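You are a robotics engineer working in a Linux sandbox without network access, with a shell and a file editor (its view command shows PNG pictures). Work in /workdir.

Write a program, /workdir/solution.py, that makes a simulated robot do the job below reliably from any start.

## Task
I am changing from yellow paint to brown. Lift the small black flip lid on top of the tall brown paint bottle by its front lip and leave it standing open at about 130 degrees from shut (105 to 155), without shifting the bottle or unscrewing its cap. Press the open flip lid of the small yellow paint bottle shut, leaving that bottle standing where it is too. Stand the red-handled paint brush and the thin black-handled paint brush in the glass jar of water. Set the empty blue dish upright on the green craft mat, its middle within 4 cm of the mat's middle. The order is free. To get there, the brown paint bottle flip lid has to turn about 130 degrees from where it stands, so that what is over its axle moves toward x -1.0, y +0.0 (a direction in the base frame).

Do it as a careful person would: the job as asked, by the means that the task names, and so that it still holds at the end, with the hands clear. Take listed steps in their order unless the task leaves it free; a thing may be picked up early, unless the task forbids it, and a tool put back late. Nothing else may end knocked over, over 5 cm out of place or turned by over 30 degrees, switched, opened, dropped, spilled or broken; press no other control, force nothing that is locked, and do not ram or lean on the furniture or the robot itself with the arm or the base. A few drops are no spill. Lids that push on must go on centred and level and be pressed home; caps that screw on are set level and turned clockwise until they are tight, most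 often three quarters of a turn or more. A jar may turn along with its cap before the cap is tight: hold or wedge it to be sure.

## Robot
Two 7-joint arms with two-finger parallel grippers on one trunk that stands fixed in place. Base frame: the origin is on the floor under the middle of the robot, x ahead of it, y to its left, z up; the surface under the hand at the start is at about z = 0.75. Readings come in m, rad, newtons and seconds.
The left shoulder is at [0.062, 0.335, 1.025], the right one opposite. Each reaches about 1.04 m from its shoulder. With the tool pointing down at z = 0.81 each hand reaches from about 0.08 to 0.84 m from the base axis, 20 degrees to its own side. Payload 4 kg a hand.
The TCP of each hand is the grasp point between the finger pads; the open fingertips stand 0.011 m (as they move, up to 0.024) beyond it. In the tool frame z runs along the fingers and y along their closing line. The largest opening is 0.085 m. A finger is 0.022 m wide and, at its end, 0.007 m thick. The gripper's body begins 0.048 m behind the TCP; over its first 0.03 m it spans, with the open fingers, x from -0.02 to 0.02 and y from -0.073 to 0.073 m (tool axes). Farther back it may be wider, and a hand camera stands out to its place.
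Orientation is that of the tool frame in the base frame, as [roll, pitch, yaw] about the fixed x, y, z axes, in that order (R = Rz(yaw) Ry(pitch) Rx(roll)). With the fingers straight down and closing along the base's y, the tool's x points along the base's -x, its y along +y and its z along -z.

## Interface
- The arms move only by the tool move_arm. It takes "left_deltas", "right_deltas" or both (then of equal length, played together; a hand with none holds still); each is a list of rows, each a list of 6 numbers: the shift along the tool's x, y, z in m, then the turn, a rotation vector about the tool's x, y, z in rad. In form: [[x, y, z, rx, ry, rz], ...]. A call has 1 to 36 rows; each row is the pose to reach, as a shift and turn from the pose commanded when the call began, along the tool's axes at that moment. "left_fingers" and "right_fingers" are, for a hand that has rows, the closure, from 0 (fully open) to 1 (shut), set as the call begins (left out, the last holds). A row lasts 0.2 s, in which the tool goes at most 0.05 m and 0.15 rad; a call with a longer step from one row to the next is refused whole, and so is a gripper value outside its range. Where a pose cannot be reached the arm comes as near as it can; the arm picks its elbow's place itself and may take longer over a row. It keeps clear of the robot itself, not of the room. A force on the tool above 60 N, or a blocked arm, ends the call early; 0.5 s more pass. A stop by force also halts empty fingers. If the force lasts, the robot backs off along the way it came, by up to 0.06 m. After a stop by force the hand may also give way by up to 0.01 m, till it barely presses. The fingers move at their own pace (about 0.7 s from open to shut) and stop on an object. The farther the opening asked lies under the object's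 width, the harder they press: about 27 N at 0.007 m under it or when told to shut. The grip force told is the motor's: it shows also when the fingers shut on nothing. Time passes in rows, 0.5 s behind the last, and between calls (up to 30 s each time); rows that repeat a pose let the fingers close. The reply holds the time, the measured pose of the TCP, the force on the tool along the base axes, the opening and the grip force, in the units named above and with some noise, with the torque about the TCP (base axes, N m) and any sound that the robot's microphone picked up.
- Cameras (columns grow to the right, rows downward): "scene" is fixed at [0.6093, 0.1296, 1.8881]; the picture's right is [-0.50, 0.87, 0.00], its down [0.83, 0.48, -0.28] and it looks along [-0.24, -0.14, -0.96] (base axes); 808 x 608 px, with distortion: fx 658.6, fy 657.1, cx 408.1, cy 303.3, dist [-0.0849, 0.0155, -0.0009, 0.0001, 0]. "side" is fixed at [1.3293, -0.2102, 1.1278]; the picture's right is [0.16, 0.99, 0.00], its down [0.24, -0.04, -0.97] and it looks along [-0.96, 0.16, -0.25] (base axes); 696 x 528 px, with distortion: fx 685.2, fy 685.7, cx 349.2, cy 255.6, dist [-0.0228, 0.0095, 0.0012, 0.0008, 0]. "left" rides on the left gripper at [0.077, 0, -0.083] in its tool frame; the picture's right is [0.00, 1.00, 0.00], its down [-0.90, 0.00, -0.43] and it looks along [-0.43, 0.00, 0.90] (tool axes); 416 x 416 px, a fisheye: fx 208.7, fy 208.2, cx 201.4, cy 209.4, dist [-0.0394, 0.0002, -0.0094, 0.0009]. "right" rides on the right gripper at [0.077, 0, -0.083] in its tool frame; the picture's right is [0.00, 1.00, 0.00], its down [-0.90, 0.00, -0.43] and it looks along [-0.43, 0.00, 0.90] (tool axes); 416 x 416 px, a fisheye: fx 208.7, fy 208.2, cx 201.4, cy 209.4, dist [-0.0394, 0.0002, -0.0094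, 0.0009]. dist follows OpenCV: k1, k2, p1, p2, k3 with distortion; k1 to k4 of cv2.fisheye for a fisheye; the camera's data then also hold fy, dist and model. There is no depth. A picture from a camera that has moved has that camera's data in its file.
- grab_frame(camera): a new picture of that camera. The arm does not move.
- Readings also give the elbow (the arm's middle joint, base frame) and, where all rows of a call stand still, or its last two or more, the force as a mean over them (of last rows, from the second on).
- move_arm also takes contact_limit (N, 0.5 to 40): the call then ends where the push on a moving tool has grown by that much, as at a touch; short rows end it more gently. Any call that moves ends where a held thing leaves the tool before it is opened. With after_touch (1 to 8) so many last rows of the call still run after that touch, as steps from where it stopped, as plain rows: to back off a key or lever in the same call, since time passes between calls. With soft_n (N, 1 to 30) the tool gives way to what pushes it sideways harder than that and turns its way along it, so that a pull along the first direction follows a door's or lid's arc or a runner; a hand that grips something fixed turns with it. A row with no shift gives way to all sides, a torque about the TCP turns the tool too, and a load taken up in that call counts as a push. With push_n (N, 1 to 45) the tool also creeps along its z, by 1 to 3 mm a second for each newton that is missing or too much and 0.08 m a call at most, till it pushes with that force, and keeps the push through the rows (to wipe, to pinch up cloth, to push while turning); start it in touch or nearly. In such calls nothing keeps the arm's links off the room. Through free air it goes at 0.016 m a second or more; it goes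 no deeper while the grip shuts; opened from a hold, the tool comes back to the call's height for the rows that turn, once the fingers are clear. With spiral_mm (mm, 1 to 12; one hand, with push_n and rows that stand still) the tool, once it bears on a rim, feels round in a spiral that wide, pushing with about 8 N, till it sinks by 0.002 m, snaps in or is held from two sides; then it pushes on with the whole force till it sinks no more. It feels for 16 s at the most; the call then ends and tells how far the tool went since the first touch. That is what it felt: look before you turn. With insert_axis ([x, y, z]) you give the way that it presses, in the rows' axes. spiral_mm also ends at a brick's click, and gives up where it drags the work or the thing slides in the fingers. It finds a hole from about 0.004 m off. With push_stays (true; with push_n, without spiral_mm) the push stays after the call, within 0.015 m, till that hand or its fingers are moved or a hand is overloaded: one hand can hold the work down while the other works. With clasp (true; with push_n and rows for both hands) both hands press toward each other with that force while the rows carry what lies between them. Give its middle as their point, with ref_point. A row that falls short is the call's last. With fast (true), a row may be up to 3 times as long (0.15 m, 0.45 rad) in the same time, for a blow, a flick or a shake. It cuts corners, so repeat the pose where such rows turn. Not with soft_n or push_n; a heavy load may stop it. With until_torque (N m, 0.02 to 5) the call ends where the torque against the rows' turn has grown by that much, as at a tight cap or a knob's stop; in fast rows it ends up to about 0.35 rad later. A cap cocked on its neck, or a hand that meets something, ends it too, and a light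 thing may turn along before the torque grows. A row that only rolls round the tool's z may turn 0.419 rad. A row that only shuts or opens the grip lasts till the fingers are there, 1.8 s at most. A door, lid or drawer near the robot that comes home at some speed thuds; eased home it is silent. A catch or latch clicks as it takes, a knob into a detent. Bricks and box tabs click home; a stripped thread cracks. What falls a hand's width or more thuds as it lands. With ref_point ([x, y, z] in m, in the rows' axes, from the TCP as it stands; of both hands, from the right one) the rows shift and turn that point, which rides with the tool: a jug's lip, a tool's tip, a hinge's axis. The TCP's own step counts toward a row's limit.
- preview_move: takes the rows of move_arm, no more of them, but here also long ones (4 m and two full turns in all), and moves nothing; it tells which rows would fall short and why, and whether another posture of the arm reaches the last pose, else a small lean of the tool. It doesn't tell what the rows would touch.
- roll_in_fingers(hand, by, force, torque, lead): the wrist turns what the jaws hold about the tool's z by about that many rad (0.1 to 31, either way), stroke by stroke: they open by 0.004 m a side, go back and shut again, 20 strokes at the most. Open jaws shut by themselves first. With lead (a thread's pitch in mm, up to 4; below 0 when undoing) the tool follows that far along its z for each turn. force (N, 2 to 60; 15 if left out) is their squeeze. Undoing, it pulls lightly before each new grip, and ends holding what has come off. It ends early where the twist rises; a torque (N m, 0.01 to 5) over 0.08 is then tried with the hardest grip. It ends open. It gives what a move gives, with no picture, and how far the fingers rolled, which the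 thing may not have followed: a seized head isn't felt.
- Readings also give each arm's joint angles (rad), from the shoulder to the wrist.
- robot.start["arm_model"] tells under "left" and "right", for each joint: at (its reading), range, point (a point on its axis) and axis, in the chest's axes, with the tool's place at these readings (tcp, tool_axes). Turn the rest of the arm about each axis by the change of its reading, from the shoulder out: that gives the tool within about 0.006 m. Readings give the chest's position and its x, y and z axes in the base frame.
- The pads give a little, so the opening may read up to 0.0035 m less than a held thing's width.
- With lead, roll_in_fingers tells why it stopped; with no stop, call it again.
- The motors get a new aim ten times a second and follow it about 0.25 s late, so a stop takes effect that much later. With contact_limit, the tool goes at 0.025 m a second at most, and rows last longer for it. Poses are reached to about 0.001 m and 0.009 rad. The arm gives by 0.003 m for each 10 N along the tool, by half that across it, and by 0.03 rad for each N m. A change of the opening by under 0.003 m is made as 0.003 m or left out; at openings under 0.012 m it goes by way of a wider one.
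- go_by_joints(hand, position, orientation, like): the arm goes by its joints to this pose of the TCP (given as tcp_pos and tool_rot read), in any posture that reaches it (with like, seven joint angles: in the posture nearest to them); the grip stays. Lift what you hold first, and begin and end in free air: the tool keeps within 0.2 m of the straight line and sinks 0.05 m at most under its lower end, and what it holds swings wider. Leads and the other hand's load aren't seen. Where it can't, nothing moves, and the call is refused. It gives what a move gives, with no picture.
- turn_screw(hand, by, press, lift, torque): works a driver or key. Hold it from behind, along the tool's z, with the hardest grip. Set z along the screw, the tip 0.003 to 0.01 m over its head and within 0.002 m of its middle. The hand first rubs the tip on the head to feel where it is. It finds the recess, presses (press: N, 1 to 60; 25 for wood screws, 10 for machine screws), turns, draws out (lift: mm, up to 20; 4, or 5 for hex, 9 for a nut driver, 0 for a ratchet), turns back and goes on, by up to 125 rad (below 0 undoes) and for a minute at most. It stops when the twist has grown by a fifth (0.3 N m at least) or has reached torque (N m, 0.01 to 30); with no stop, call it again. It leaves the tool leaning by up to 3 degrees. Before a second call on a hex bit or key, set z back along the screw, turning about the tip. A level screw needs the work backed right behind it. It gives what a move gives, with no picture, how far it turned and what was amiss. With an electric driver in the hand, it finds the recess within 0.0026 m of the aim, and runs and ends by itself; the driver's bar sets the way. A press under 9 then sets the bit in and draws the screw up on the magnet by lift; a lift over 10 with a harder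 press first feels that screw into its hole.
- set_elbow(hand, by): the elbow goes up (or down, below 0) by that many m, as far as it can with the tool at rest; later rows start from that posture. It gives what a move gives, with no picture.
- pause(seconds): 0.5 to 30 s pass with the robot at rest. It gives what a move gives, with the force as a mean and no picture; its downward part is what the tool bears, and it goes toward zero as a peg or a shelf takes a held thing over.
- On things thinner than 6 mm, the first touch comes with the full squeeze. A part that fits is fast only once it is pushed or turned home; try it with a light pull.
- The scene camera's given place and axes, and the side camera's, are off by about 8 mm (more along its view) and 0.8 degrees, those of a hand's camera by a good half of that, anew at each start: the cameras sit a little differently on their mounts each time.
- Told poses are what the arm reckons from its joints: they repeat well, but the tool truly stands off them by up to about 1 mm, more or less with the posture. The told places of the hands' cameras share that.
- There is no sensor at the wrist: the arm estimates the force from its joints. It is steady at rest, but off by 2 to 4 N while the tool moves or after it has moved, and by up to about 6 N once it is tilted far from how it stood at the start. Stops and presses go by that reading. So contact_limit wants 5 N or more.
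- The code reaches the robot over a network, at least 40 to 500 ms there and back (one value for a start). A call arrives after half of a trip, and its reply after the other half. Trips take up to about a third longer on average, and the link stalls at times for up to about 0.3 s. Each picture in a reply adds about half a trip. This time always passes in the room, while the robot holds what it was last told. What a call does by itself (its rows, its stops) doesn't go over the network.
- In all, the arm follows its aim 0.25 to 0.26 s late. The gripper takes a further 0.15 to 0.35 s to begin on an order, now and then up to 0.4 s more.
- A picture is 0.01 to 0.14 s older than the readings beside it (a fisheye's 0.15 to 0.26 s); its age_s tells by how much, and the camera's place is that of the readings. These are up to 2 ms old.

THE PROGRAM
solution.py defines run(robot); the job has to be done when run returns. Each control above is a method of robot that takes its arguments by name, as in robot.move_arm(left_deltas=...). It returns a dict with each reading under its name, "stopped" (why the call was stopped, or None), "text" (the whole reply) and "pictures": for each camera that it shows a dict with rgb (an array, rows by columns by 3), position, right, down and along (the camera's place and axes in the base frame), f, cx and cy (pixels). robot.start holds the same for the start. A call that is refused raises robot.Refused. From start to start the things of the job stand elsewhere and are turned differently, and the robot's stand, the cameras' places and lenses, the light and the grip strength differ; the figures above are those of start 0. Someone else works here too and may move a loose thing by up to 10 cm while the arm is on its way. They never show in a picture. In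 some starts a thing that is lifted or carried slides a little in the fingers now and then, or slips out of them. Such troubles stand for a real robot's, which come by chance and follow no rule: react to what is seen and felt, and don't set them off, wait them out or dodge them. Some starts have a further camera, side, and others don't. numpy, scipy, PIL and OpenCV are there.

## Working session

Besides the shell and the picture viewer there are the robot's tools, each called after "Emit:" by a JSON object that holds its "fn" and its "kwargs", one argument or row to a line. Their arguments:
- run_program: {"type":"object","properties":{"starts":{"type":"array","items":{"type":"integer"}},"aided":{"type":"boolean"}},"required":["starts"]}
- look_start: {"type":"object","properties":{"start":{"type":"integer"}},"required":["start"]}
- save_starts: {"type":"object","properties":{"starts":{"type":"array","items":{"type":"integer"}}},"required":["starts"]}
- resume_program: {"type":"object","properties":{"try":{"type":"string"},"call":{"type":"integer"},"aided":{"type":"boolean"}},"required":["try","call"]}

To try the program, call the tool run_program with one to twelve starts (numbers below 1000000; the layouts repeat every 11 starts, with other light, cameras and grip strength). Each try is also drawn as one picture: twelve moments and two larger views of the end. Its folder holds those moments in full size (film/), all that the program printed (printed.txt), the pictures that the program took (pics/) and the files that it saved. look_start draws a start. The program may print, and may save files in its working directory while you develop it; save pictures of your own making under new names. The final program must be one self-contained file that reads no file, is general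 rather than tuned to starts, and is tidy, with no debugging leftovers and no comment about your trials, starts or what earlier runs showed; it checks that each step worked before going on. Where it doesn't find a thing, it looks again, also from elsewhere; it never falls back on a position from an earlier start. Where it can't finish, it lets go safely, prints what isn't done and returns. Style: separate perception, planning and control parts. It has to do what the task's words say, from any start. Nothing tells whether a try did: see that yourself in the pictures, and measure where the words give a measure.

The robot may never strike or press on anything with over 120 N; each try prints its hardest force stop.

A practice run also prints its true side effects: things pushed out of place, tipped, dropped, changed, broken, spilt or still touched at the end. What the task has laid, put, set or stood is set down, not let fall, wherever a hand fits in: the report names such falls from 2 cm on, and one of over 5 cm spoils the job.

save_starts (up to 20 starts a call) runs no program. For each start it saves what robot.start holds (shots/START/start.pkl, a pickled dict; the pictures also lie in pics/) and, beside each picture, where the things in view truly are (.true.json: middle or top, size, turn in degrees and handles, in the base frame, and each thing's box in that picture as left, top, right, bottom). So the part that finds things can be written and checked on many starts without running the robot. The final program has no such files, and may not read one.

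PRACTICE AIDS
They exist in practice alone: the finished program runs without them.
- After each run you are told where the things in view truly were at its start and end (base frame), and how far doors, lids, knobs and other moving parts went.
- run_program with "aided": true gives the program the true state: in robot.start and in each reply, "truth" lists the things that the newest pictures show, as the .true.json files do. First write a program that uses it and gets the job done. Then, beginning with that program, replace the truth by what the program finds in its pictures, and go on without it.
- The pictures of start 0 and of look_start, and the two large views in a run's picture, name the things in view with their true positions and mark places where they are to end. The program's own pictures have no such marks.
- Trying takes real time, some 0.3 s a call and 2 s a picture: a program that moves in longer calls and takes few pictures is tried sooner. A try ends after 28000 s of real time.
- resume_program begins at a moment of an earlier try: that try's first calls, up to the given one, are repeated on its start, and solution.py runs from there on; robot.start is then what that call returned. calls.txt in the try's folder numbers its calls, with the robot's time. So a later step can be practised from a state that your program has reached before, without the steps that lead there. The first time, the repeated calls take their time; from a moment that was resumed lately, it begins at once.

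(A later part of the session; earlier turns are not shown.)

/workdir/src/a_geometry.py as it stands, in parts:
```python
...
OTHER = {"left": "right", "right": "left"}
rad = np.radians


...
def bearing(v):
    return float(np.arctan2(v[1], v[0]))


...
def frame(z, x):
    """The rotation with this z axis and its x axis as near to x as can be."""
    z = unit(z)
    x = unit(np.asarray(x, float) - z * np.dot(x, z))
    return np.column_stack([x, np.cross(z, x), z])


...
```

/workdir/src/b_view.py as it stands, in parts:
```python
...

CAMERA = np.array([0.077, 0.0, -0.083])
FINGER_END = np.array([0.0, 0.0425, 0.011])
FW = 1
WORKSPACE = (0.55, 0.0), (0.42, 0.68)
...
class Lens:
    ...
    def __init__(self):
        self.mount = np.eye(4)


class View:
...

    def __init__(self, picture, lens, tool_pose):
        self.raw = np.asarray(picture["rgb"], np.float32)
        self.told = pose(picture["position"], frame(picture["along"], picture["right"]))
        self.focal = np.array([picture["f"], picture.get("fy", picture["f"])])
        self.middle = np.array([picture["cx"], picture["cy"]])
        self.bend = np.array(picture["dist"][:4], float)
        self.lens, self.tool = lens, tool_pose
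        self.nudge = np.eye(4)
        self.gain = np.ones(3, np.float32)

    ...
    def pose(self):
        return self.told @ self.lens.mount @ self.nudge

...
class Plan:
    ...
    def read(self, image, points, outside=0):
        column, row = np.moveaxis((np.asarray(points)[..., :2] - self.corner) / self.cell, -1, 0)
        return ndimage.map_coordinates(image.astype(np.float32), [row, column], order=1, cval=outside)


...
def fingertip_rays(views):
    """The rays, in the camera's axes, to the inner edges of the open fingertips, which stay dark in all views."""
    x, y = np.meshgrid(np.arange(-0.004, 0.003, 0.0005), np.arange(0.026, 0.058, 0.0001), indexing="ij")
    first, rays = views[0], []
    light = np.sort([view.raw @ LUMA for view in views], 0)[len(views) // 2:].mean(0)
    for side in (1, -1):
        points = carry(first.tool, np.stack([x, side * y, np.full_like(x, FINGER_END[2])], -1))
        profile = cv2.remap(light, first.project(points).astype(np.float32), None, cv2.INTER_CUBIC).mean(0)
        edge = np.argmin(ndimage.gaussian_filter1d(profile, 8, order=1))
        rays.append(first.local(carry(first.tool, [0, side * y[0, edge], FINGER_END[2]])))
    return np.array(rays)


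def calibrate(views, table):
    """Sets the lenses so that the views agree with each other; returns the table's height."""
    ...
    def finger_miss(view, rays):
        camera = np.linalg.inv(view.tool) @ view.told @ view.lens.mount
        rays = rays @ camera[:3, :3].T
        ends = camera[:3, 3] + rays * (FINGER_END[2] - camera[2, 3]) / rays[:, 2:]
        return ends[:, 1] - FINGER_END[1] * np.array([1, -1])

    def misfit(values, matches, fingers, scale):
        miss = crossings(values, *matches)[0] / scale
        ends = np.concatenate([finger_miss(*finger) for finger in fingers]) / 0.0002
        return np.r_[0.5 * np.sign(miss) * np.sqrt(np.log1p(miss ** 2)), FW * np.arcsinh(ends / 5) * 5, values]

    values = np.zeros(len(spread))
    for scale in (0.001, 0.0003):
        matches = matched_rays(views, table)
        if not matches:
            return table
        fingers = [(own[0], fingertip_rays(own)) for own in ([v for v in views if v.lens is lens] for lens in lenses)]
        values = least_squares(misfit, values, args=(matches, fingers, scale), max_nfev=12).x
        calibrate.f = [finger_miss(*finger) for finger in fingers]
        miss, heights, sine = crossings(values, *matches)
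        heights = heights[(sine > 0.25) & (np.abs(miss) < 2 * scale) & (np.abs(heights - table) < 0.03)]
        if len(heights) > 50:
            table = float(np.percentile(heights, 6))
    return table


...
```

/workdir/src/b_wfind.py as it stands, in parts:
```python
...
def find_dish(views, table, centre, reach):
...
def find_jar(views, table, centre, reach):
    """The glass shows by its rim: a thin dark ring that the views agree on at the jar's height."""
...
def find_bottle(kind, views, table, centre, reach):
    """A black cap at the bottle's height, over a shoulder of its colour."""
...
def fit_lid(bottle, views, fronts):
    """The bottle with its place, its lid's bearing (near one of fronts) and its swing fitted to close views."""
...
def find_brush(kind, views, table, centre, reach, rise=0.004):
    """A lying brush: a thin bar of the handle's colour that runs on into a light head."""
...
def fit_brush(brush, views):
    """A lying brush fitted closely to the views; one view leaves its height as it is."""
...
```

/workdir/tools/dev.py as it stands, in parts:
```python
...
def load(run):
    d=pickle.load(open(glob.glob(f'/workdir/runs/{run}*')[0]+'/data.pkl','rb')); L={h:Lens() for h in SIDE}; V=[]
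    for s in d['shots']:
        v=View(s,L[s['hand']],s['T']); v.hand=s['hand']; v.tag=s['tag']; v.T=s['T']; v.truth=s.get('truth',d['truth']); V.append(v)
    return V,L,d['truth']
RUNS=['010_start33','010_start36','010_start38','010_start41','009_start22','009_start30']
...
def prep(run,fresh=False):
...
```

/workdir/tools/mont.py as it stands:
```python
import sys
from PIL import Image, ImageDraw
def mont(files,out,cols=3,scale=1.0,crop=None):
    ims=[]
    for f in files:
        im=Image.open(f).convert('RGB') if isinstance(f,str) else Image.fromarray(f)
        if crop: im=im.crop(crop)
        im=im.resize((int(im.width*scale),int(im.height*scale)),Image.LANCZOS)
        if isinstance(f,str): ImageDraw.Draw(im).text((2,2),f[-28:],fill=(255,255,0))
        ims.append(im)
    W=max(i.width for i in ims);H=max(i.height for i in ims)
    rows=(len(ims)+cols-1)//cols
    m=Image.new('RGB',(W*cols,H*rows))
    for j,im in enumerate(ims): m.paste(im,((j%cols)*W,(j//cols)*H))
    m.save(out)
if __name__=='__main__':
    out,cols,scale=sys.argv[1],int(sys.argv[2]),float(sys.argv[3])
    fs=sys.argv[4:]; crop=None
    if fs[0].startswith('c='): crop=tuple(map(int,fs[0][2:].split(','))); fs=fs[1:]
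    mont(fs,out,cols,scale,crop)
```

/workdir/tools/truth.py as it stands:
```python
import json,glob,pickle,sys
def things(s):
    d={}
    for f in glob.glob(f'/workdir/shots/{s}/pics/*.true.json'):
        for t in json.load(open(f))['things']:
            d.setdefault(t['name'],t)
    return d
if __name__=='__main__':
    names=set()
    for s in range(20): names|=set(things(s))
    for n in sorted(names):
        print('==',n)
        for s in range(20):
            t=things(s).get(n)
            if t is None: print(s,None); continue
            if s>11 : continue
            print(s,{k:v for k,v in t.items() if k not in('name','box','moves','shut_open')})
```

```bash
cd /workdir; cat > /tmp/t.py <<'E'
exec(open('/workdir/tools/dev.py').read())
FW=0
import scipy.optimize as so
def least_squares(*a,**k):
    r=so.least_squares(*a,**k); least_squares.c=r.cost/len(r.fun)*1000; return r
for off in (-0.5,0.5):
  A=[];C=[]
  for run in RUNS[:4]:
    V,L,tr=load(run); S=[v for v in V if v.tag=='survey']
    for v in S: v.middle=v.middle+off
    calibrate(S,0.75); A+=calibrate.f; C.append(round(least_squares.c,1))
  print(off,np.mean(A,0)*1000,np.std(np.mean(A,1))*1000,C)
E
python3 /tmp/t.py; python3 - <<'E'
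import pickle,numpy as np
from scipy.spatial.transform import Rotation as R
np.set_printoptions(precision=4,suppress=True)
d=pickle.load(open('/workdir/runs/010_start38/data.pkl','rb'))
for s in d['shots'][::6]:
    T=s['T']; print(s['hand'],T[:3,:3].T@(np.array(s['position'])-T[:3,3]),T[:3,:3].T@np.array(s['right']),T[:3,:3].T@np.array(s['along']),s['cx'],s['cy'],s['age_s'])
E
```

```text
-0.5 [1.9595 0.2493] 0.6796956629566125 [np.float64(143.7), np.float64(145.6), np.float64(139.1), np.float64(170.7)]
0.5 [1.9364 0.0874] 0.6679153469300739 [np.float64(135.2), np.float64(135.9), np.float64(132.8), np.float64(163.8)]
left [ 0.0765  0.0016 -0.0825] [-0.0019  1.0001  0.0029] [-0.4308 -0.0034  0.9024] 201.4 209.4 0.238
left [ 0.0773 -0.0013 -0.0822] [-0.002   0.9999 -0.0004] [-0.4279 -0.0006  0.9038] 201.4 209.4 0.244
right [ 0.077  -0.0002 -0.0826] [-0.0019  1.     -0.0017] [-0.4308  0.0007  0.9024] 201.4 209.4 0.219
right [ 0.0767  0.0001 -0.0832] [-0.0007  1.      0.0018] [-0.4288 -0.0019  0.9034] 201.4 209.4 0.208
right [ 0.0772 -0.0001 -0.083 ] [-0.001  1.    -0.002] [-0.4288  0.0013  0.9034] 201.4 209.4 0.208
right [ 0.0768  0.0004 -0.082 ] [-0.0018  1.     -0.0022] [-0.4288  0.0012  0.9035] 201.4 209.4 0.215
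```

```bash
cd /workdir; python3 - <<'E'
import pickle,numpy as np
from scipy.spatial.transform import Rotation as R
np.set_printoptions(precision=4,suppress=True)
for h in('left','right'):
  A=[]
  for i in range(20):
    s=pickle.load(open(f'/workdir/shots/{i}/start.pkl','rb')); p=s['pictures'][h]; M=R.from_euler('xyz',s[h+'_tool_rot']).as_matrix()
    A.append(np.r_[M.T@(np.array(p['position'])-s[h+'_tcp_pos']),M.T@np.array(p['right']),M.T@np.array(p['along'])])
  print(h,np.mean(A,0),np.std(A,0))
d=pickle.load(open('/workdir/runs/010_start38/data.pkl','rb'))
print([ (round((s['T'][:3,:3].T@(np.array(s['position'])-s['T'][:3,3]))[1]*1000,1).item()) for s in d['shots']])
E
```

```text
left [ 0.0766  0.0001 -0.082  -0.0001  1.      0.0004 -0.4306 -0.0004  0.9025] [0.0006 0.0007 0.0005 0.0012 0.     0.0014 0.0008 0.0014 0.0003]
right [ 0.0769  0.     -0.0828 -0.0003  1.     -0.     -0.4304 -0.0001  0.9026] [0.0003 0.0002 0.0002 0.0009 0.     0.0014 0.0008 0.0012 0.0004]
[1.6, 0.9, 0.9, 0.3, -0.7, -0.8, -1.3, -0.6, 0.3, 0.6, 0.4, 0.3, -0.2, 0.1, -0.0, -0.2, 0.0, -0.5, 0.1, 0.1, -0.4, -0.1, 0.1, -0.3, -0.1, -0.4, 0.2, -0.3, -0.0, -0.1, 0.4]
```

```bash
cd /workdir; python3 - <<'E'
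s=open('src/b_view.py').read()
s=s.replace('''    def __init__(self, picture, lens, tool_pose):''','''    def __init__(self, picture, lens, tcp):''').replace('''        self.told = pose(picture["position"], frame(picture["along"], picture["right"]))
''','''        self.tool = pose(tcp, frame(picture["along"], picture["right"]) @ CAMERA[:3, :3].T)
''').replace("self.lens, self.tool = lens, tool_pose","self.lens = lens").replace("self.told @ self.lens.mount","self.tool @ CAMERA @ self.lens.mount").replace("CAMERA = np.array([0.077, 0.0, -0.083])","CAMERA = pose([0.077, 0.0, -0.083], frame([-0.4304, 0.0, 0.9026], [0.0, 1.0, 0.0]))").replace("camera = np.linalg.inv(view.tool) @ view.told @ view.lens.mount","camera = CAMERA @ view.lens.mount")
open('src/b_view.py','w').write(s)
s=open('tools/dev.py').read()
s=s.replace("L[s['hand']],s['T'])","L[s['hand']],s['T'][:3,3])")
open('tools/dev.py','w').write(s)
E
sed -i 's/for off in (-0.5,0.5)/for off in (0,0.5,1.0)/' /tmp/t.py; python3 /tmp/t.py
```

```text
0 [ 1.8148 -0.2137] 0.3342979968196921 [np.float64(136.5), np.float64(141.7), np.float64(132.7), np.float64(166.7)]
0.5 [ 1.8404 -0.3121] 0.29943552576171595 [np.float64(134.8), np.float64(136.0), np.float64(129.3), np.float64(164.6)]
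1.0 [ 1.8234 -0.3826] 0.29641233347605567 [np.float64(135.0), np.float64(134.9), np.float64(130.4), np.float64(163.9)]
```

```bash
cd /workdir; python3 - <<'E'
s=open('src/b_view.py').read()
s=s.replace('np.array([picture["cx"], picture["cy"]])','np.array([picture["cx"], picture["cy"]]) + 0.5').replace("FW = 1\n","")
s=s.replace('''        return ends[:, 1] - FINGER_END[1] * np.array([1, -1])''','''        return ends[:, 1].mean()''').replace("FINGER_END = np.array([0.0, 0.0425, 0.011])\n","").replace("FINGER_END[2]","fingertip(FULL_OPENING)")
s=s.replace('''        ends = np.concatenate([finger_miss(*finger) for finger in fingers]) / 0.0002
        return np.r_[0.5 * np.sign(miss) * np.sqrt(np.log1p(miss ** 2)), FW * np.arcsinh(ends / 5) * 5, values]''','''        off_centre = np.array([finger_miss(*finger) for finger in fingers]) / 0.001
        return np.r_[0.5 * np.sign(miss) * np.sqrt(np.log1p(miss ** 2)), 6 * np.arctan(off_centre), values]''').replace("        calibrate.f = [finger_miss(*finger) for finger in fingers]\n","")
open('src/b_view.py','w').write(s)
s=open('src/a_geometry.py').read()
s=s.replace('rad = np.radians\n','FULL_OPENING = 0.085\nrad = np.radians\n')
s+='''def fingertip(opening):
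    """How far the fingertips stand beyond the TCP."""
    return 0.011 + 0.057 * (np.sqrt(1 - ((opening / 2 - 0.006) / 0.057) ** 2) - 0.768)


'''
open('src/a_geometry.py','w').write(s)
E
cat > /tmp/tf.py <<'E'
exec(open('/workdir/tools/dev.py').read())
def e(p,t): return None if p is None else ((np.array(p)-t)[:2]*1000).round(1).tolist()
r2=lambda x:np.round(np.array(x,float),2).tolist()
for run in RUNS:
    V,S,M,tr,tb=prep(run,len(sys.argv)>1); T=_things(int(run[9:])%11); T={**tr,**T}; C=lambda n:np.array(T[n]['centre']); t0=time.time(); print(run,'%.4f'%tb)
    d=find_dish(S,tb,*WORKSPACE); j=find_jar(S,tb,*WORKSPACE); js=find_jar.score; j2=find_jar([v for v in V if 'jar' in v.tag][:1],tb,C('brush water jar'),0.15)
    print('  dish',e(d and d.foot,C('blue mixing dish')),'jar',e(j and j.foot,C('brush water jar')),r2(js),e(j2 and j2.foot,C('brush water jar')),r2(find_jar.score),'%.1fs'%(time.time()-t0))
    for k,n,tag in((BROWN,'brown paint bottle cap','brown paint bottle'),(YELLOW,'yellow paint bottle cap','yellow paint bottle cap')):
        t0=time.time(); b=find_bottle(k,S,tb,*WORKSPACE); f=b and fit_lid(b,[v for v in V if v.tag==tag],rad(np.arange(0,360,15)))
        print('  ',n[:6],f and (e(f.foot,C(n)),'z%.4f'%f.foot[2],r2(np.degrees([f.front,f.swing]))),end='')
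    print()
    for k,n,i in((RED,'flat paint brush',1),(BLACK,'round paint brush',0)):
        t0=time.time(); b=find_brush(k,S,tb,*WORKSPACE); sc=find_brush.score; low=[v for v in V if 'low' in v.tag]; low=low[i if run[2]=='0' else 1-i]
        f=b and fit_brush(b,[low])
        print('  ',k.name,r2(sc),*[(e(x.at(k.length/2),C(n)),r2(np.degrees(bearing(x.axis)))) for x in(b,f) if x],end='')
    print()
E
python3 /tmp/tf.py fresh
```

```text
010_start33 0.7512
  dish [0.1, 0.9] jar [0.5, 0.5] [0.71, 0.1] [0.0, 0.0] [0.66, 0.2] 7.3s
   brown  ([-0.5, 0.9], 'z0.7519', [0.48, 0.0])   yellow ([-1.2, -1.3], 'z0.7536', [7.67, 96.25])
   red [1.04, 0.42] ([0.3, -1.5], -90.0) ([0.8, -2.4], -90.22)   black [0.72, 0.39] ([-0.8, -1.0], -90.0) ([1.2, -0.4], -89.88)
010_start36 0.7500
  dish [0.4, 0.8] jar [1.0, 0.0] [0.65, 0.11] [0.0, 0.0] [0.89, 0.32] 9.0s
   brown  ([0.1, 1.0], 'z0.7511', [0.85, 0.07])   yellow ([-0.3, -0.3], 'z0.7518', [9.15, 99.33])
   red [1.12, 0.56] ([0.8, 0.0], -90.0) ([0.5, -1.9], -90.14)   black [0.92, 0.8] ([-0.2, 0.5], -90.0) ([0.3, -1.1], -90.07)
010_start38 0.7513
  dish [1.0, 0.4] jar [0.5, 0.0] [0.57, 0.1] [0.0, 0.0] [0.91, 0.11] 8.4s
   brown  ([0.3, 0.4], 'z0.7525', [0.1, 0.11])   yellow ([-0.0, -0.9], 'z0.7542', [8.59, 99.93])
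   red [1.09, 0.49] ([1.3, 0.0], -90.0) ([1.5, -2.6], -90.21)   black [0.82, 0.44] ([0.3, -1.0], -90.0) ([1.9, -1.5], -89.63)
010_start41 0.7505
  dish [0.1, 0.2] jar [0.0, -0.5] [0.63, 0.11] [-1.5, 0.0] [0.64, 0.24] 11.9s
   brown  ([0.3, 0.1], 'z0.7505', [360.15, 0.13])   yellow ([-1.3, -1.3], 'z0.7531', [8.31, 95.51])
   red [1.02, 1.01] ([-0.2, -1.0], -90.0) ([0.0, -1.5], -90.07)   black [1.12, 0.78] ([64.9, -447.0], -88.0) ([64.9, -447.0], -88.0)
009_start22 0.7501
  dish [-0.1, 0.3] jar [0.5, 0.5] [0.84, 0.12] [0.0, 0.0] [0.86, 0.28] 9.6s
   brown  ([-0.1, 0.3], 'z0.7507', [1.11, 0.34])   yellow ([-2.3, 1.2], 'z0.7488', [16.57, 96.63])
   red [1.11, 0.5] ([0.3, -1.5], -90.0) ([-0.1, -1.3], -90.25)   black [0.72, 0.48] ([-2.3, 0.5], -90.0) ([-1.5, -2.5], -90.1)
009_start30 0.7508
  dish [-0.3, 0.7] jar [0.0, 1.0] [0.66, 0.07] [-1.5, 0.0] [0.67, 0.3] 8.8s
   brown  ([-0.2, 0.1], 'z0.7505', [-0.24, 0.17])   yellow ([-1.3, -1.7], 'z0.7545', [5.93, 92.61])
   red [1.11, 0.52] ([-0.2, -1.0], -90.0) ([0.5, -1.2], -90.51)   black [0.88, 0.44] ([-1.2, -0.5], -90.0) ([-0.8, -2.3], -89.92)
```

```bash
cd /workdir; sed -n '/^def run/,$p' runs/005_start0/solution.py | cut -c1-200 | head -40; sed -n '/^def run/,$p' runs/006_start0/solution.py | cut -c1-200 | head -24
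```

```text
def run(robot):
    b=Bot(robot)
    c=np.array([0.5372,0.1008,0.])
    N=('brown paint bottle flip lid','brown paint bottle')
    R=tool(-90,90,90)
    H=tool(52,78,180)
    b.jump('left',pose([0.57,0.25,1.05],R),[-0.3,1.22,-0.38,1.63,-1.3,1.3,1.19])
    G=pose(c+[0,0,0.84],H); back=pose([0,0,-0.07],np.eye(3))
    b.jump('right',pose((G@back)[:3,3]+[0,0,0.17],H),[0.38,0.98,0.03,2.14,0.69,-1.22,-0.03])
    b.go('right',G@back);b.snap('right','h0');b.go('right',G,step=0.015);b.snap('right','h1')
    b.go('right',G,grip=0.35);b.play('right',[G]*5,grip=0.55);b.state('side',*N)
    def P(x,z,y=-0.014): return pose(c+[x+0.011,y+0.011,z+0.0425],R)
    b.go('left',P(0.025,0.894,0.04));b.go('left',P(0.02,0.894));b.snap('right','r0')
    b.go('left',P(0.012,0.894),step=0.001,contact_limit=5);b.snap('right','r1');b.state('side',*N)
    b.go('left',P(0.0132,0.894),step=0.001)
    for i,z in enumerate((0.898,0.900,0.902,0.904,0.906)):
        b.go('left',P(0.0132,z),step=0.001);b.snap('right',f'r{i+2}');b.state('side',*N);print(b.last['right_force'])
    b.go('left',P(0.007,0.906),step=0.001);b.state('side',*N)
    arc=lambda t,r=0.022:P(-0.0143+r*np.cos(np.radians(t)),0.896+r*np.sin(np.radians(t))+0.0065*np.clip((t-60)/30,0,1))
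    b.go('left',*[arc(t) for t in range(30,91,5)]);b.snap('right','r7');b.state('side',*N)
    b.go('left',*[arc(t) for t in range(95,131,5)]);b.snap('right','r8');b.state('side',*N)
    b.go('left',P(0.0,0.935),P(0.0,0.95,0.1),step=0.01);b.snap('right','r9');b.state('side',*N)
    b.play('right',[G]*5,grip=0);b.go('right',G@back,step=0.015);b.snap('right','r10');b.state('side',*N)
def run(robot):
    b=Bot(robot)
    N=('yellow paint bottle flip lid','yellow paint bottle cap')
    c=np.array([0.42,-0.2,0.]); f=np.array([np.cos(np.radians(10)),np.sin(np.radians(10)),0]); up=np.array([0,0,1.])
    b.jump('left',pose([0.43,0.0,1.05],tool(-90,70,180)),[-0.04,1.16,0.03,1.64,1.61,-1.61,-0.34])
    b.go('left',pose([0.41,-0.13,0.82],tool(-90,70,180)));b.snap('left','l0')
    R=tool(-80)
    def P(x,z): return pose(c+f*(x-0.007)+up*(z+0.024),R)
    b.go('right',P(-0.03,0.93),grip=1);b.go('right',P(-0.03,0.86),step=0.01);b.snap('left','l1');b.snap('right','r1')
    def arc(t,r=0.02,th=0.005):
        t=np.radians(t); return P(-0.0123+r*np.cos(t)-th*np.sin(t),0.842+r*np.sin(t)+th*np.cos(t))
    for i,(a,e) in enumerate(((105,90),(85,60),(55,30),(25,10))):
        b.go('right',*[arc(t) for t in range(a,e-1,-5)]);b.snap('left',f'l{i+2}');b.state('left',*N)
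    b.go('right',P(0.008,0.840),step=0.001,contact_limit=6);b.snap('left','l6');b.state('left',*N)
    b.go('right',P(0.008,0.838),step=0.001,contact_limit=12);b.snap('left','l7');b.state('left',*N)
    b.go('right',P(0.008,0.92));b.snap('left','l8');b.state('left',*N);b.snap('right','r2')
    b.go('left',pose([0.43,0.1,1.05],tool(-90,70,180)))
    d=np.array([0.505,-0.245,0.])
    b.go('right',pose(d+[0,0,0.9],tool(-45)),grip=0);b.go('right',pose(d+[0,0,0.81],tool(-45)));b.snap('right','d0')
    b.go('right',pose(d+[0,0,0.774],tool(-45)),step=0.01,contact_limit=8);b.snap('right','d1')
    b.play('right',[b.meas('right')]*5,grip=0.3);b.snap('right','d2');b.state('side','blue mixing dish')
    b.go('right',pose(d+[0,0,0.88],tool(-45)));b.snap('right','d3');b.snap('side','d4');b.state('side','blue mixing dish')
    b.go('right',pose(d+[0,0,0.88],tool(-45,30)));b.snap('right','d5');b.state('side','blue mixing dish')
    b.go('right',pose(d+[0,0,0.88],tool(-45)));b.go('right',pose(d+[0,0,0.77],tool(-45)),step=0.01,contact_limit=5);b.state('side','blue mixing dish')
```

```bash
cd /workdir; ls -la . src tools; wc -l src/*; cat src/a_geometry.py
```

```text
.:
total 48
drwxr-xr-x  9 agent agent 4096 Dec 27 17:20 .
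drwxr-xr-x 22 root  root  4096 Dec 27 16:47 ..
drwxr-xr-x  2 agent agent 4096 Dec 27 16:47 pics
drwxr-xr-x 17 agent agent 4096 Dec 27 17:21 runs
drwxr-xr-x 22 agent agent 4096 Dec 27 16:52 shots
-rw-r--r--  1 agent agent 9301 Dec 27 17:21 solution.py
drwxr-xr-x  2 agent agent 4096 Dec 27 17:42 src
drwxr-xr-x  3 agent agent 4096 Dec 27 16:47 start0
drwxr-xr-x  2 agent agent 4096 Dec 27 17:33 tools
drwxr-xr-x  2 agent agent 4096 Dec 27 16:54 view

src:
total 48
drwxr-xr-x 2 agent agent  4096 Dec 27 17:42 .
drwxr-xr-x 9 agent agent  4096 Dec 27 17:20 ..
-rw-r--r-- 1 agent agent  3481 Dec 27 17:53 a_geometry.py
-rw-r--r-- 1 agent agent 12430 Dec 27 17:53 b_view.py
-rw-r--r-- 1 agent agent 14720 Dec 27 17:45 b_wfind.py
-rw-r--r-- 1 agent agent  3000 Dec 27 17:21 kin.py

tools:
total 36
drwxr-xr-x 2 agent agent 4096 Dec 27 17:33 .
drwxr-xr-x 9 agent agent 4096 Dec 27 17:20 ..
-rw-r--r-- 1 agent agent 1084 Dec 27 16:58 cam.py
-rw-r--r-- 1 agent agent 1560 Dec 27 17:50 dev.py
-rw-r--r-- 1 agent agent 2073 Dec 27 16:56 kin.py
-rw-r--r-- 1 agent agent 3691 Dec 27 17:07 lib.py
-rw-r--r-- 1 agent agent  888 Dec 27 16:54 mont.py
-rw-r--r-- 1 agent agent  466 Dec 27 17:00 show.py
-rw-r--r-- 1 agent agent  585 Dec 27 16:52 truth.py
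  121 src/a_geometry.py
  261 src/b_view.py
  342 src/b_wfind.py
   62 src/kin.py
  786 total
"""Changing from yellow paint to brown at a craft table.

Opens the brown bottle's flip lid, shuts the yellow bottle's, sets the blue dish on the green mat
and stands the red and the black brush in the water jar.

Parts: geometry, perception (pictures to things), planning (things to poses), control (poses to
robot calls) and the job, which looks, acts and checks for each step. Lengths are in m.
"""
import itertools
import warnings
from dataclasses import dataclass, field, replace

import cv2
import numpy as np
from scipy import ndimage
from scipy.optimize import least_squares, minimize
from scipy.spatial import cKDTree
from scipy.spatial.transform import Rotation

# ======================================================================================
# Geometry
# ======================================================================================

UP = np.array([0.0, 0.0, 1.0])
SIDE = {"left": 1, "right": -1}
OTHER = {"left": "right", "right": "left"}
FULL_OPENING = 0.085
rad = np.radians


def norm(v):
    return np.linalg.norm(v, axis=-1)


def unit(v):
    v = np.asarray(v, float)
    return v / np.maximum(norm(v), 1e-12)[..., None]


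def heading(angle):
    """The level unit vector at this angle from the base's x."""
    return np.stack([np.cos(angle), np.sin(angle), np.zeros_like(angle, float)], -1)


def bearing(v):
    return float(np.arctan2(v[1], v[0]))


def at_height(p, z):
    return np.array([p[0], p[1], z], float)


def apart(a, b):
    """Distance in plan."""
    return norm(np.asarray(a)[..., :2] - np.asarray(b)[..., :2])


def turn(vector):
    return cv2.Rodrigues(np.asarray(vector, float))[0]


def turn_vector(R):
    return Rotation.from_matrix(R).as_rotvec()


def pose(position, R):
    T = np.eye(4)
    T[:3, :3], T[:3, 3] = R, position
    return T


def frame(z, x):
    """The rotation with this z axis and its x axis as near to x as can be."""
    z = unit(z)
    x = unit(np.asarray(x, float) - z * np.dot(x, z))
    return np.column_stack([x, np.cross(z, x), z])


def tool(azimuth, tilt=0.0, roll=0.0):
    """Fingers down, leaning toward the azimuth by tilt; unrolled, the camera is on the other side."""
    ahead = heading(azimuth)
    z = ahead * np.sin(tilt) - UP * np.cos(tilt)
    return frame(z, -ahead * np.cos(tilt) - UP * np.sin(tilt)) @ turn([0, 0, roll])


def carry(T, points):
    return np.asarray(points) @ T[:3, :3].T + T[:3, 3]


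def shifted(T, by):
    return pose(T[:3, 3] + by, T[:3, :3])


def backed(T, by):
    return shifted(T, -by * T[:3, 2])


def putting(local, point, R):
    """The pose with rotation R that puts a point of the tool frame on a point of the base frame."""
    return pose(point - R @ np.asarray(local, float), R)


def through(poses, step, swing):
    """Evenly spaced poses along the way through these poses, the first left out."""
    out = []
    for A, B in zip(poses, poses[1:]):
        shift, spin = B[:3, 3] - A[:3, 3], turn_vector(A[:3, :3].T @ B[:3, :3])
        count = max(1, int(np.ceil(max(norm(shift) / step, norm(spin) / swing))))
        out += [pose(A[:3, 3] + shift * k, A[:3, :3] @ turn(spin * k)) for k in np.arange(1, count + 1) / count]
    return out


def circle(centre, radius, count=24):
    return np.asarray(centre) + radius * heading(np.arange(count) * 2 * np.pi / count)


def fingertip(opening):
    """How far the fingertips stand beyond the TCP."""
    return 0.011 + 0.057 * (np.sqrt(1 - ((opening / 2 - 0.006) / 0.057) ** 2) - 0.768)
```

```bash
cd /workdir; cat src/b_view.py
```

```text
# ======================================================================================
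# Perception
# ======================================================================================

CAMERA = pose([0.077, 0.0, -0.083], frame([-0.4304, 0.0, 0.9026], [0.0, 1.0, 0.0]))
WORKSPACE = (0.55, 0.0), (0.42, 0.68)
TABLE_COLOUR = np.array([140.0, 112.0, 92.0])
LUMA = np.array([0.3, 0.55, 0.15], np.float32)


class Lens:
    """How a hand's camera truly sits on its mount."""

    def __init__(self):
        self.mount = np.eye(4)


class View:
    """A picture from a hand's fisheye camera."""

    def __init__(self, picture, lens, tcp):
        self.raw = np.asarray(picture["rgb"], np.float32)
        self.tool = pose(tcp, frame(picture["along"], picture["right"]) @ CAMERA[:3, :3].T)
        self.focal = np.array([picture["f"], picture.get("fy", picture["f"])])
        self.middle = np.array([picture["cx"], picture["cy"]]) + 0.5
        self.bend = np.array(picture["dist"][:4], float)
        self.lens = lens
        self.nudge = np.eye(4)
        self.gain = np.ones(3, np.float32)

    @property
    def pose(self):
        return self.tool @ CAMERA @ self.lens.mount @ self.nudge

    @property
    def eye(self):
        return self.pose[:3, 3]

    def local(self, points):
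        return (np.asarray(points) - self.eye) @ self.pose[:3, :3]

    def project(self, points):
        local = self.local(points)
        off = np.hypot(local[..., 0], local[..., 1])
        angle = np.arctan2(off, local[..., 2])
        square, k = angle * angle, self.bend
        bent = angle * (1 + square * (k[0] + square * (k[1] + square * (k[2] + square * k[3]))))
        return local[..., :2] * (bent / np.maximum(off, 1e-9))[..., None] * self.focal + self.middle

    def shows(self, pixels):
        """Whether pixels lie in the image circle and above the gripper."""
        across, down = np.moveaxis(pixels - self.middle, -1, 0) / self.focal[0]
        inside = (pixels.min(-1) > 2) & (pixels[..., 0] < self.raw.shape[1] - 3)
        return inside & (np.hypot(across, down) < 0.98) & (down < 0.11)

    def sample(self, points):
        """Colours where the points appear, and whether each of them does."""
        pixels = self.project(points).astype(np.float32)
        flat = pixels.reshape(-1, pixels.shape[-2] if pixels.ndim > 1 else 1, 2)
        colours = cv2.remap(self.raw, flat, None, cv2.INTER_LINEAR).reshape(*pixels.shape[:-1], 3)
        return colours * self.gain, self.shows(pixels)


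class Plan:
    """A level grid; rows run along y and columns along x."""

    def __init__(self, centre, reach, cell):
        self.cell = cell
        half = np.ceil(np.broadcast_to(reach, 2) / cell)
        self.corner = np.asarray(centre)[:2] - half * cell
        self.shape = tuple((2 * half[::-1] + 1).astype(int))

    def point(self, row, column, z):
        row, column, z = np.broadcast_arrays(row, column, z)
        return np.stack([self.corner[0] + column * self.cell, self.corner[1] + row * self.cell, z], -1)

    def points(self, z):
        return self.point(*np.indices(self.shape), z)

    def read(self, image, points, outside=0):
        column, row = np.moveaxis((np.asarray(points)[..., :2] - self.corner) / self.cell, -1, 0)
        return ndimage.map_coordinates(image.astype(np.float32), [row, column], order=1, cval=outside)


def blur(image, sigma):
    return cv2.GaussianBlur(np.asarray(image, np.float32), (0, 0), sigma)


def ramp(value, zero, one):
    return np.clip((value - zero) / (one - zero), 0, 1)


def shrink(mask, cells):
    return cv2.distanceTransform(mask.astype(np.uint8), cv2.DIST_L2, 3) > cells


def fused(views, points, within=0.33):
    """The median colour that the nearer views give each point, and how many of them show it."""
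    stack = []
    for view in views:
        colours, seen = view.sample(points)
        stack.append(np.where((seen & (apart(points, view.eye) < within))[..., None], colours, np.inf))
    stack = np.sort(stack, 0)
    count = np.isfinite(stack[..., :1]).sum(0, keepdims=True)
    middle = sum(np.take_along_axis(stack, np.maximum(i, 0), 0)[0] for i in ((count - 1) // 2, count // 2)) / 2
    return np.where(count[0] > 0, middle, TABLE_COLOUR).astype(np.float32), count[0, ..., 0]


def matched_rays(views, table):
    """Spots that two views share, as columns: view, other view, the ray in the one's axes, in the other's."""
    plan = Plan(*WORKSPACE, 0.0015)
    floor, patterns, masks = plan.points(table), [], []
    for view in views:
        colours, seen = view.sample(floor)
        grey = np.log(colours @ LUMA + 10)
        patterns.append((128 + 127 * np.tanh(4 * (blur(grey, 0.8) - blur(grey, 5)))).astype(np.uint8))
        masks.append(shrink(seen & (apart(floor, view.eye) < 0.33), 9))
    matches = []
    for a, b in itertools.combinations(range(len(views)), 2):
        shared = (masks[a] & masks[b]).astype(np.uint8)
        here = cv2.goodFeaturesToTrack(patterns[a], 150, 0.02, 8, mask=shared, blockSize=7)
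        if here is None:
            continue
        there = cv2.calcOpticalFlowPyrLK(patterns[a], patterns[b], here, None, winSize=(15, 15), maxLevel=2)[0]
        for p, q in zip(here[:, 0].tolist(), there[:, 0].tolist()):
            if not (0 < q[0] < plan.shape[1] - 1 and 0 < q[1] < plan.shape[0] - 1):
                continue
            ends = ((a, p), (b, q))
            patches = [cv2.getRectSubPix(patterns[i], (15, 15), spot) for i, spot in ends]
            if cv2.matchTemplate(*patches, cv2.TM_CCOEFF_NORMED)[0, 0] > 0.85:
                matches.append((a, b, *[unit(views[i].local(plan.point(spot[1], spot[0], table))) for i, spot in ends]))
    return [np.array(column) for column in zip(*matches)]


def fingertip_rays(views):
    """The rays, in the camera's axes, to the inner edges of the open fingertips, which stay dark in all views."""
    x, y = np.meshgrid(np.arange(-0.004, 0.003, 0.0005), np.arange(0.026, 0.058, 0.0001), indexing="ij")
    first, rays = views[0], []
    light = np.sort([view.raw @ LUMA for view in views], 0)[len(views) // 2:].mean(0)
    for side in (1, -1):
        points = carry(first.tool, np.stack([x, side * y, np.full_like(x, fingertip(FULL_OPENING))], -1))
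        profile = cv2.remap(light, first.project(points).astype(np.float32), None, cv2.INTER_CUBIC).mean(0)
        edge = np.argmin(ndimage.gaussian_filter1d(profile, 8, order=1))
        rays.append(first.local(carry(first.tool, [0, side * y[0, edge], fingertip(FULL_OPENING)])))
    return np.array(rays)


def calibrate(views, table):
    """Sets the lenses so that the views agree with each other; returns the table's height."""
    lenses = list(dict.fromkeys(view.lens for view in views))
    spread = np.r_[np.tile([0.006] * 3 + [0.01] * 3, len(lenses)), np.tile([0.0005] * 3 + [0.001] * 3, len(views))]

    def crossings(values, a, b, rays_a, rays_b):
        changes = [pose(v[:3], turn(v[3:])) for v in (values * spread).reshape(-1, 6)]
        for lens, change in zip(lenses, changes):
            lens.mount = change
        for view, change in zip(views, changes[len(lenses):]):
            view.nudge = change
        poses = np.array([view.pose for view in views])
        one, other = (np.einsum("nij,nj->ni", poses[i, :3, :3], rays) for i, rays in ((a, rays_a), (b, rays_b)))
        base, normal = poses[b, :3, 3] - poses[a, :3, 3], np.cross(one, other)
        sine = norm(normal) + 1e-6
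        depth = (np.cross(base, other) * normal).sum(1) / sine ** 2
        return (base * normal).sum(1) / sine, poses[a, 2, 3] + one[:, 2] * depth, sine

    def finger_miss(view, rays):
        camera = CAMERA @ view.lens.mount
        rays = rays @ camera[:3, :3].T
        ends = camera[:3, 3] + rays * (fingertip(FULL_OPENING) - camera[2, 3]) / rays[:, 2:]
        return ends[:, 1].mean()

    def misfit(values, matches, fingers, scale):
        miss = crossings(values, *matches)[0] / scale
        off_centre = np.array([finger_miss(*finger) for finger in fingers]) / 0.001
        return np.r_[0.5 * np.sign(miss) * np.sqrt(np.log1p(miss ** 2)), 6 * np.arctan(off_centre), values]

    values = np.zeros(len(spread))
    for scale in (0.001, 0.0003):
        matches = matched_rays(views, table)
        if not matches:
            return table
        fingers = [(own[0], fingertip_rays(own)) for own in ([v for v in views if v.lens is lens] for lens in lenses)]
        values = least_squares(misfit, values, args=(matches, fingers, scale), max_nfev=12).x
        miss, heights, sine = crossings(values, *matches)
        heights = heights[(sine > 0.25) & (np.abs(miss) < 2 * scale) & (np.abs(heights - table) < 0.03)]
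        if len(heights) > 50:
            table = float(np.percentile(heights, 6))
    return table


def foreign(colours):
    """How far colours are from the table's, in light or shade; below 1 passes for table."""
    ratio = np.log((colours + 8) / (TABLE_COLOUR + 8)).astype(np.float32)
    light = ratio.mean(-1)
    return np.maximum(norm(ratio - light[..., None]) / 0.09, np.maximum(light / 0.25, -light / 0.5))


def commonest(values):
    """The densest spot among rows of log colours."""
    peak = np.median(values, 0)
    for width in (0.3, 0.2, 0.12, 0.12):
        peak = np.average(values, 0, np.exp(-(norm(values - peak) / width) ** 2) + 1e-12)
    return peak


class Mosaic:
    """The table from above, fused from the survey's views, with the table at its usual colour."""

    def __init__(self, views, table):
        self.table = table
        self.plan = Plan(WORKSPACE[0], np.add(WORKSPACE[1], 0.1), 0.002)
        self.floor = self.plan.points(table + 0.002)
        middle = Plan(WORKSPACE[0], (0.25, 0.35), 0.005).points(table)
        for lens in dict.fromkeys(view.lens for view in views):
            own = [view for view in views if view.lens is lens]
            colours, count = fused(own, middle, 0.4)
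            gain = TABLE_COLOUR / np.exp(commonest(np.log(colours[count > 1] + 1)))
            for view in own:
                view.gain = (view.gain * gain).astype(np.float32)
        for _ in range(2):
            self.colours, self.count = fused(views, self.floor, 0.4)
            for view in views:
                self.match(view)

    def match(self, view):
        """Sets a view's gain so that it agrees with the mosaic."""
        floor = self.floor[::2, ::2]
        colours, seen = view.sample(floor)
        seen &= (self.count[::2, ::2] > 2) & (apart(floor, view.eye) < 2 * (view.eye[2] - self.table))
        if seen.sum() > 200:
            ratio = np.log((self.colours[::2, ::2][seen] + 1) / (colours[seen] + 1))
            view.gain = (view.gain * np.exp(commonest(ratio))).astype(np.float32)


def standing_heights(views, mosaic):
    """The height of whatever stands on the table, on the tall side, by carving with the views' outlines."""
    flat, unlike, coloured, seen = np.log(mosaic.colours + 20), [], [], []
    for view in views:
        colours, shown = view.sample(mosaic.floor)
        unlike.append(np.minimum(norm(blur(np.log(colours + 20) - flat, 0.8)) / 0.3, 1))
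        coloured.append(ramp(foreign(colours), 0.6, 1.0))
        seen.append(shown & (apart(mosaic.floor, view.eye) < 0.55))
    unlike, seen = np.array(unlike), np.array(seen)
    near = seen & np.array([apart(mosaic.floor, view.eye) < 0.4 for view in views])
    raised = ramp(blur((unlike * near).sum(0) / np.maximum(near.sum(0), 1), 2), 0.42, 0.54)
    blocked = np.maximum(ramp(unlike, 0.5, 0.9), raised * (foreign(mosaic.colours) > 1)) * coloured
    layers = np.stack([blocked * seen, seen], -1).astype(np.float32)
    plan, levels, shares = Plan(*WORKSPACE, 0.004), np.arange(0.006, 0.18, 0.006), []
    for level in levels:
        points, total = plan.points(mosaic.table + level), 0
        for view, layer in zip(views, layers):
            height = view.eye[2] - mosaic.table
            behind = view.eye[:2] + (points[..., :2] - view.eye[:2]) * (height - 0.002) / (height - level)
            cells = ((behind - mosaic.plan.corner) / mosaic.plan.cell).astype(np.float32)
            total = total + cv2.remap(layer, cells, None, cv2.INTER_LINEAR)
        shares.append(total[..., 0] / np.maximum(total[..., 1], 3))
    support = np.cumsum(np.array(shares) - 0.75, 0)
    heights = np.where(support.max(0) > 0.3, levels[support.argmax(0)], 0)
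    return plan, ndimage.median_filter(heights, 3)
```

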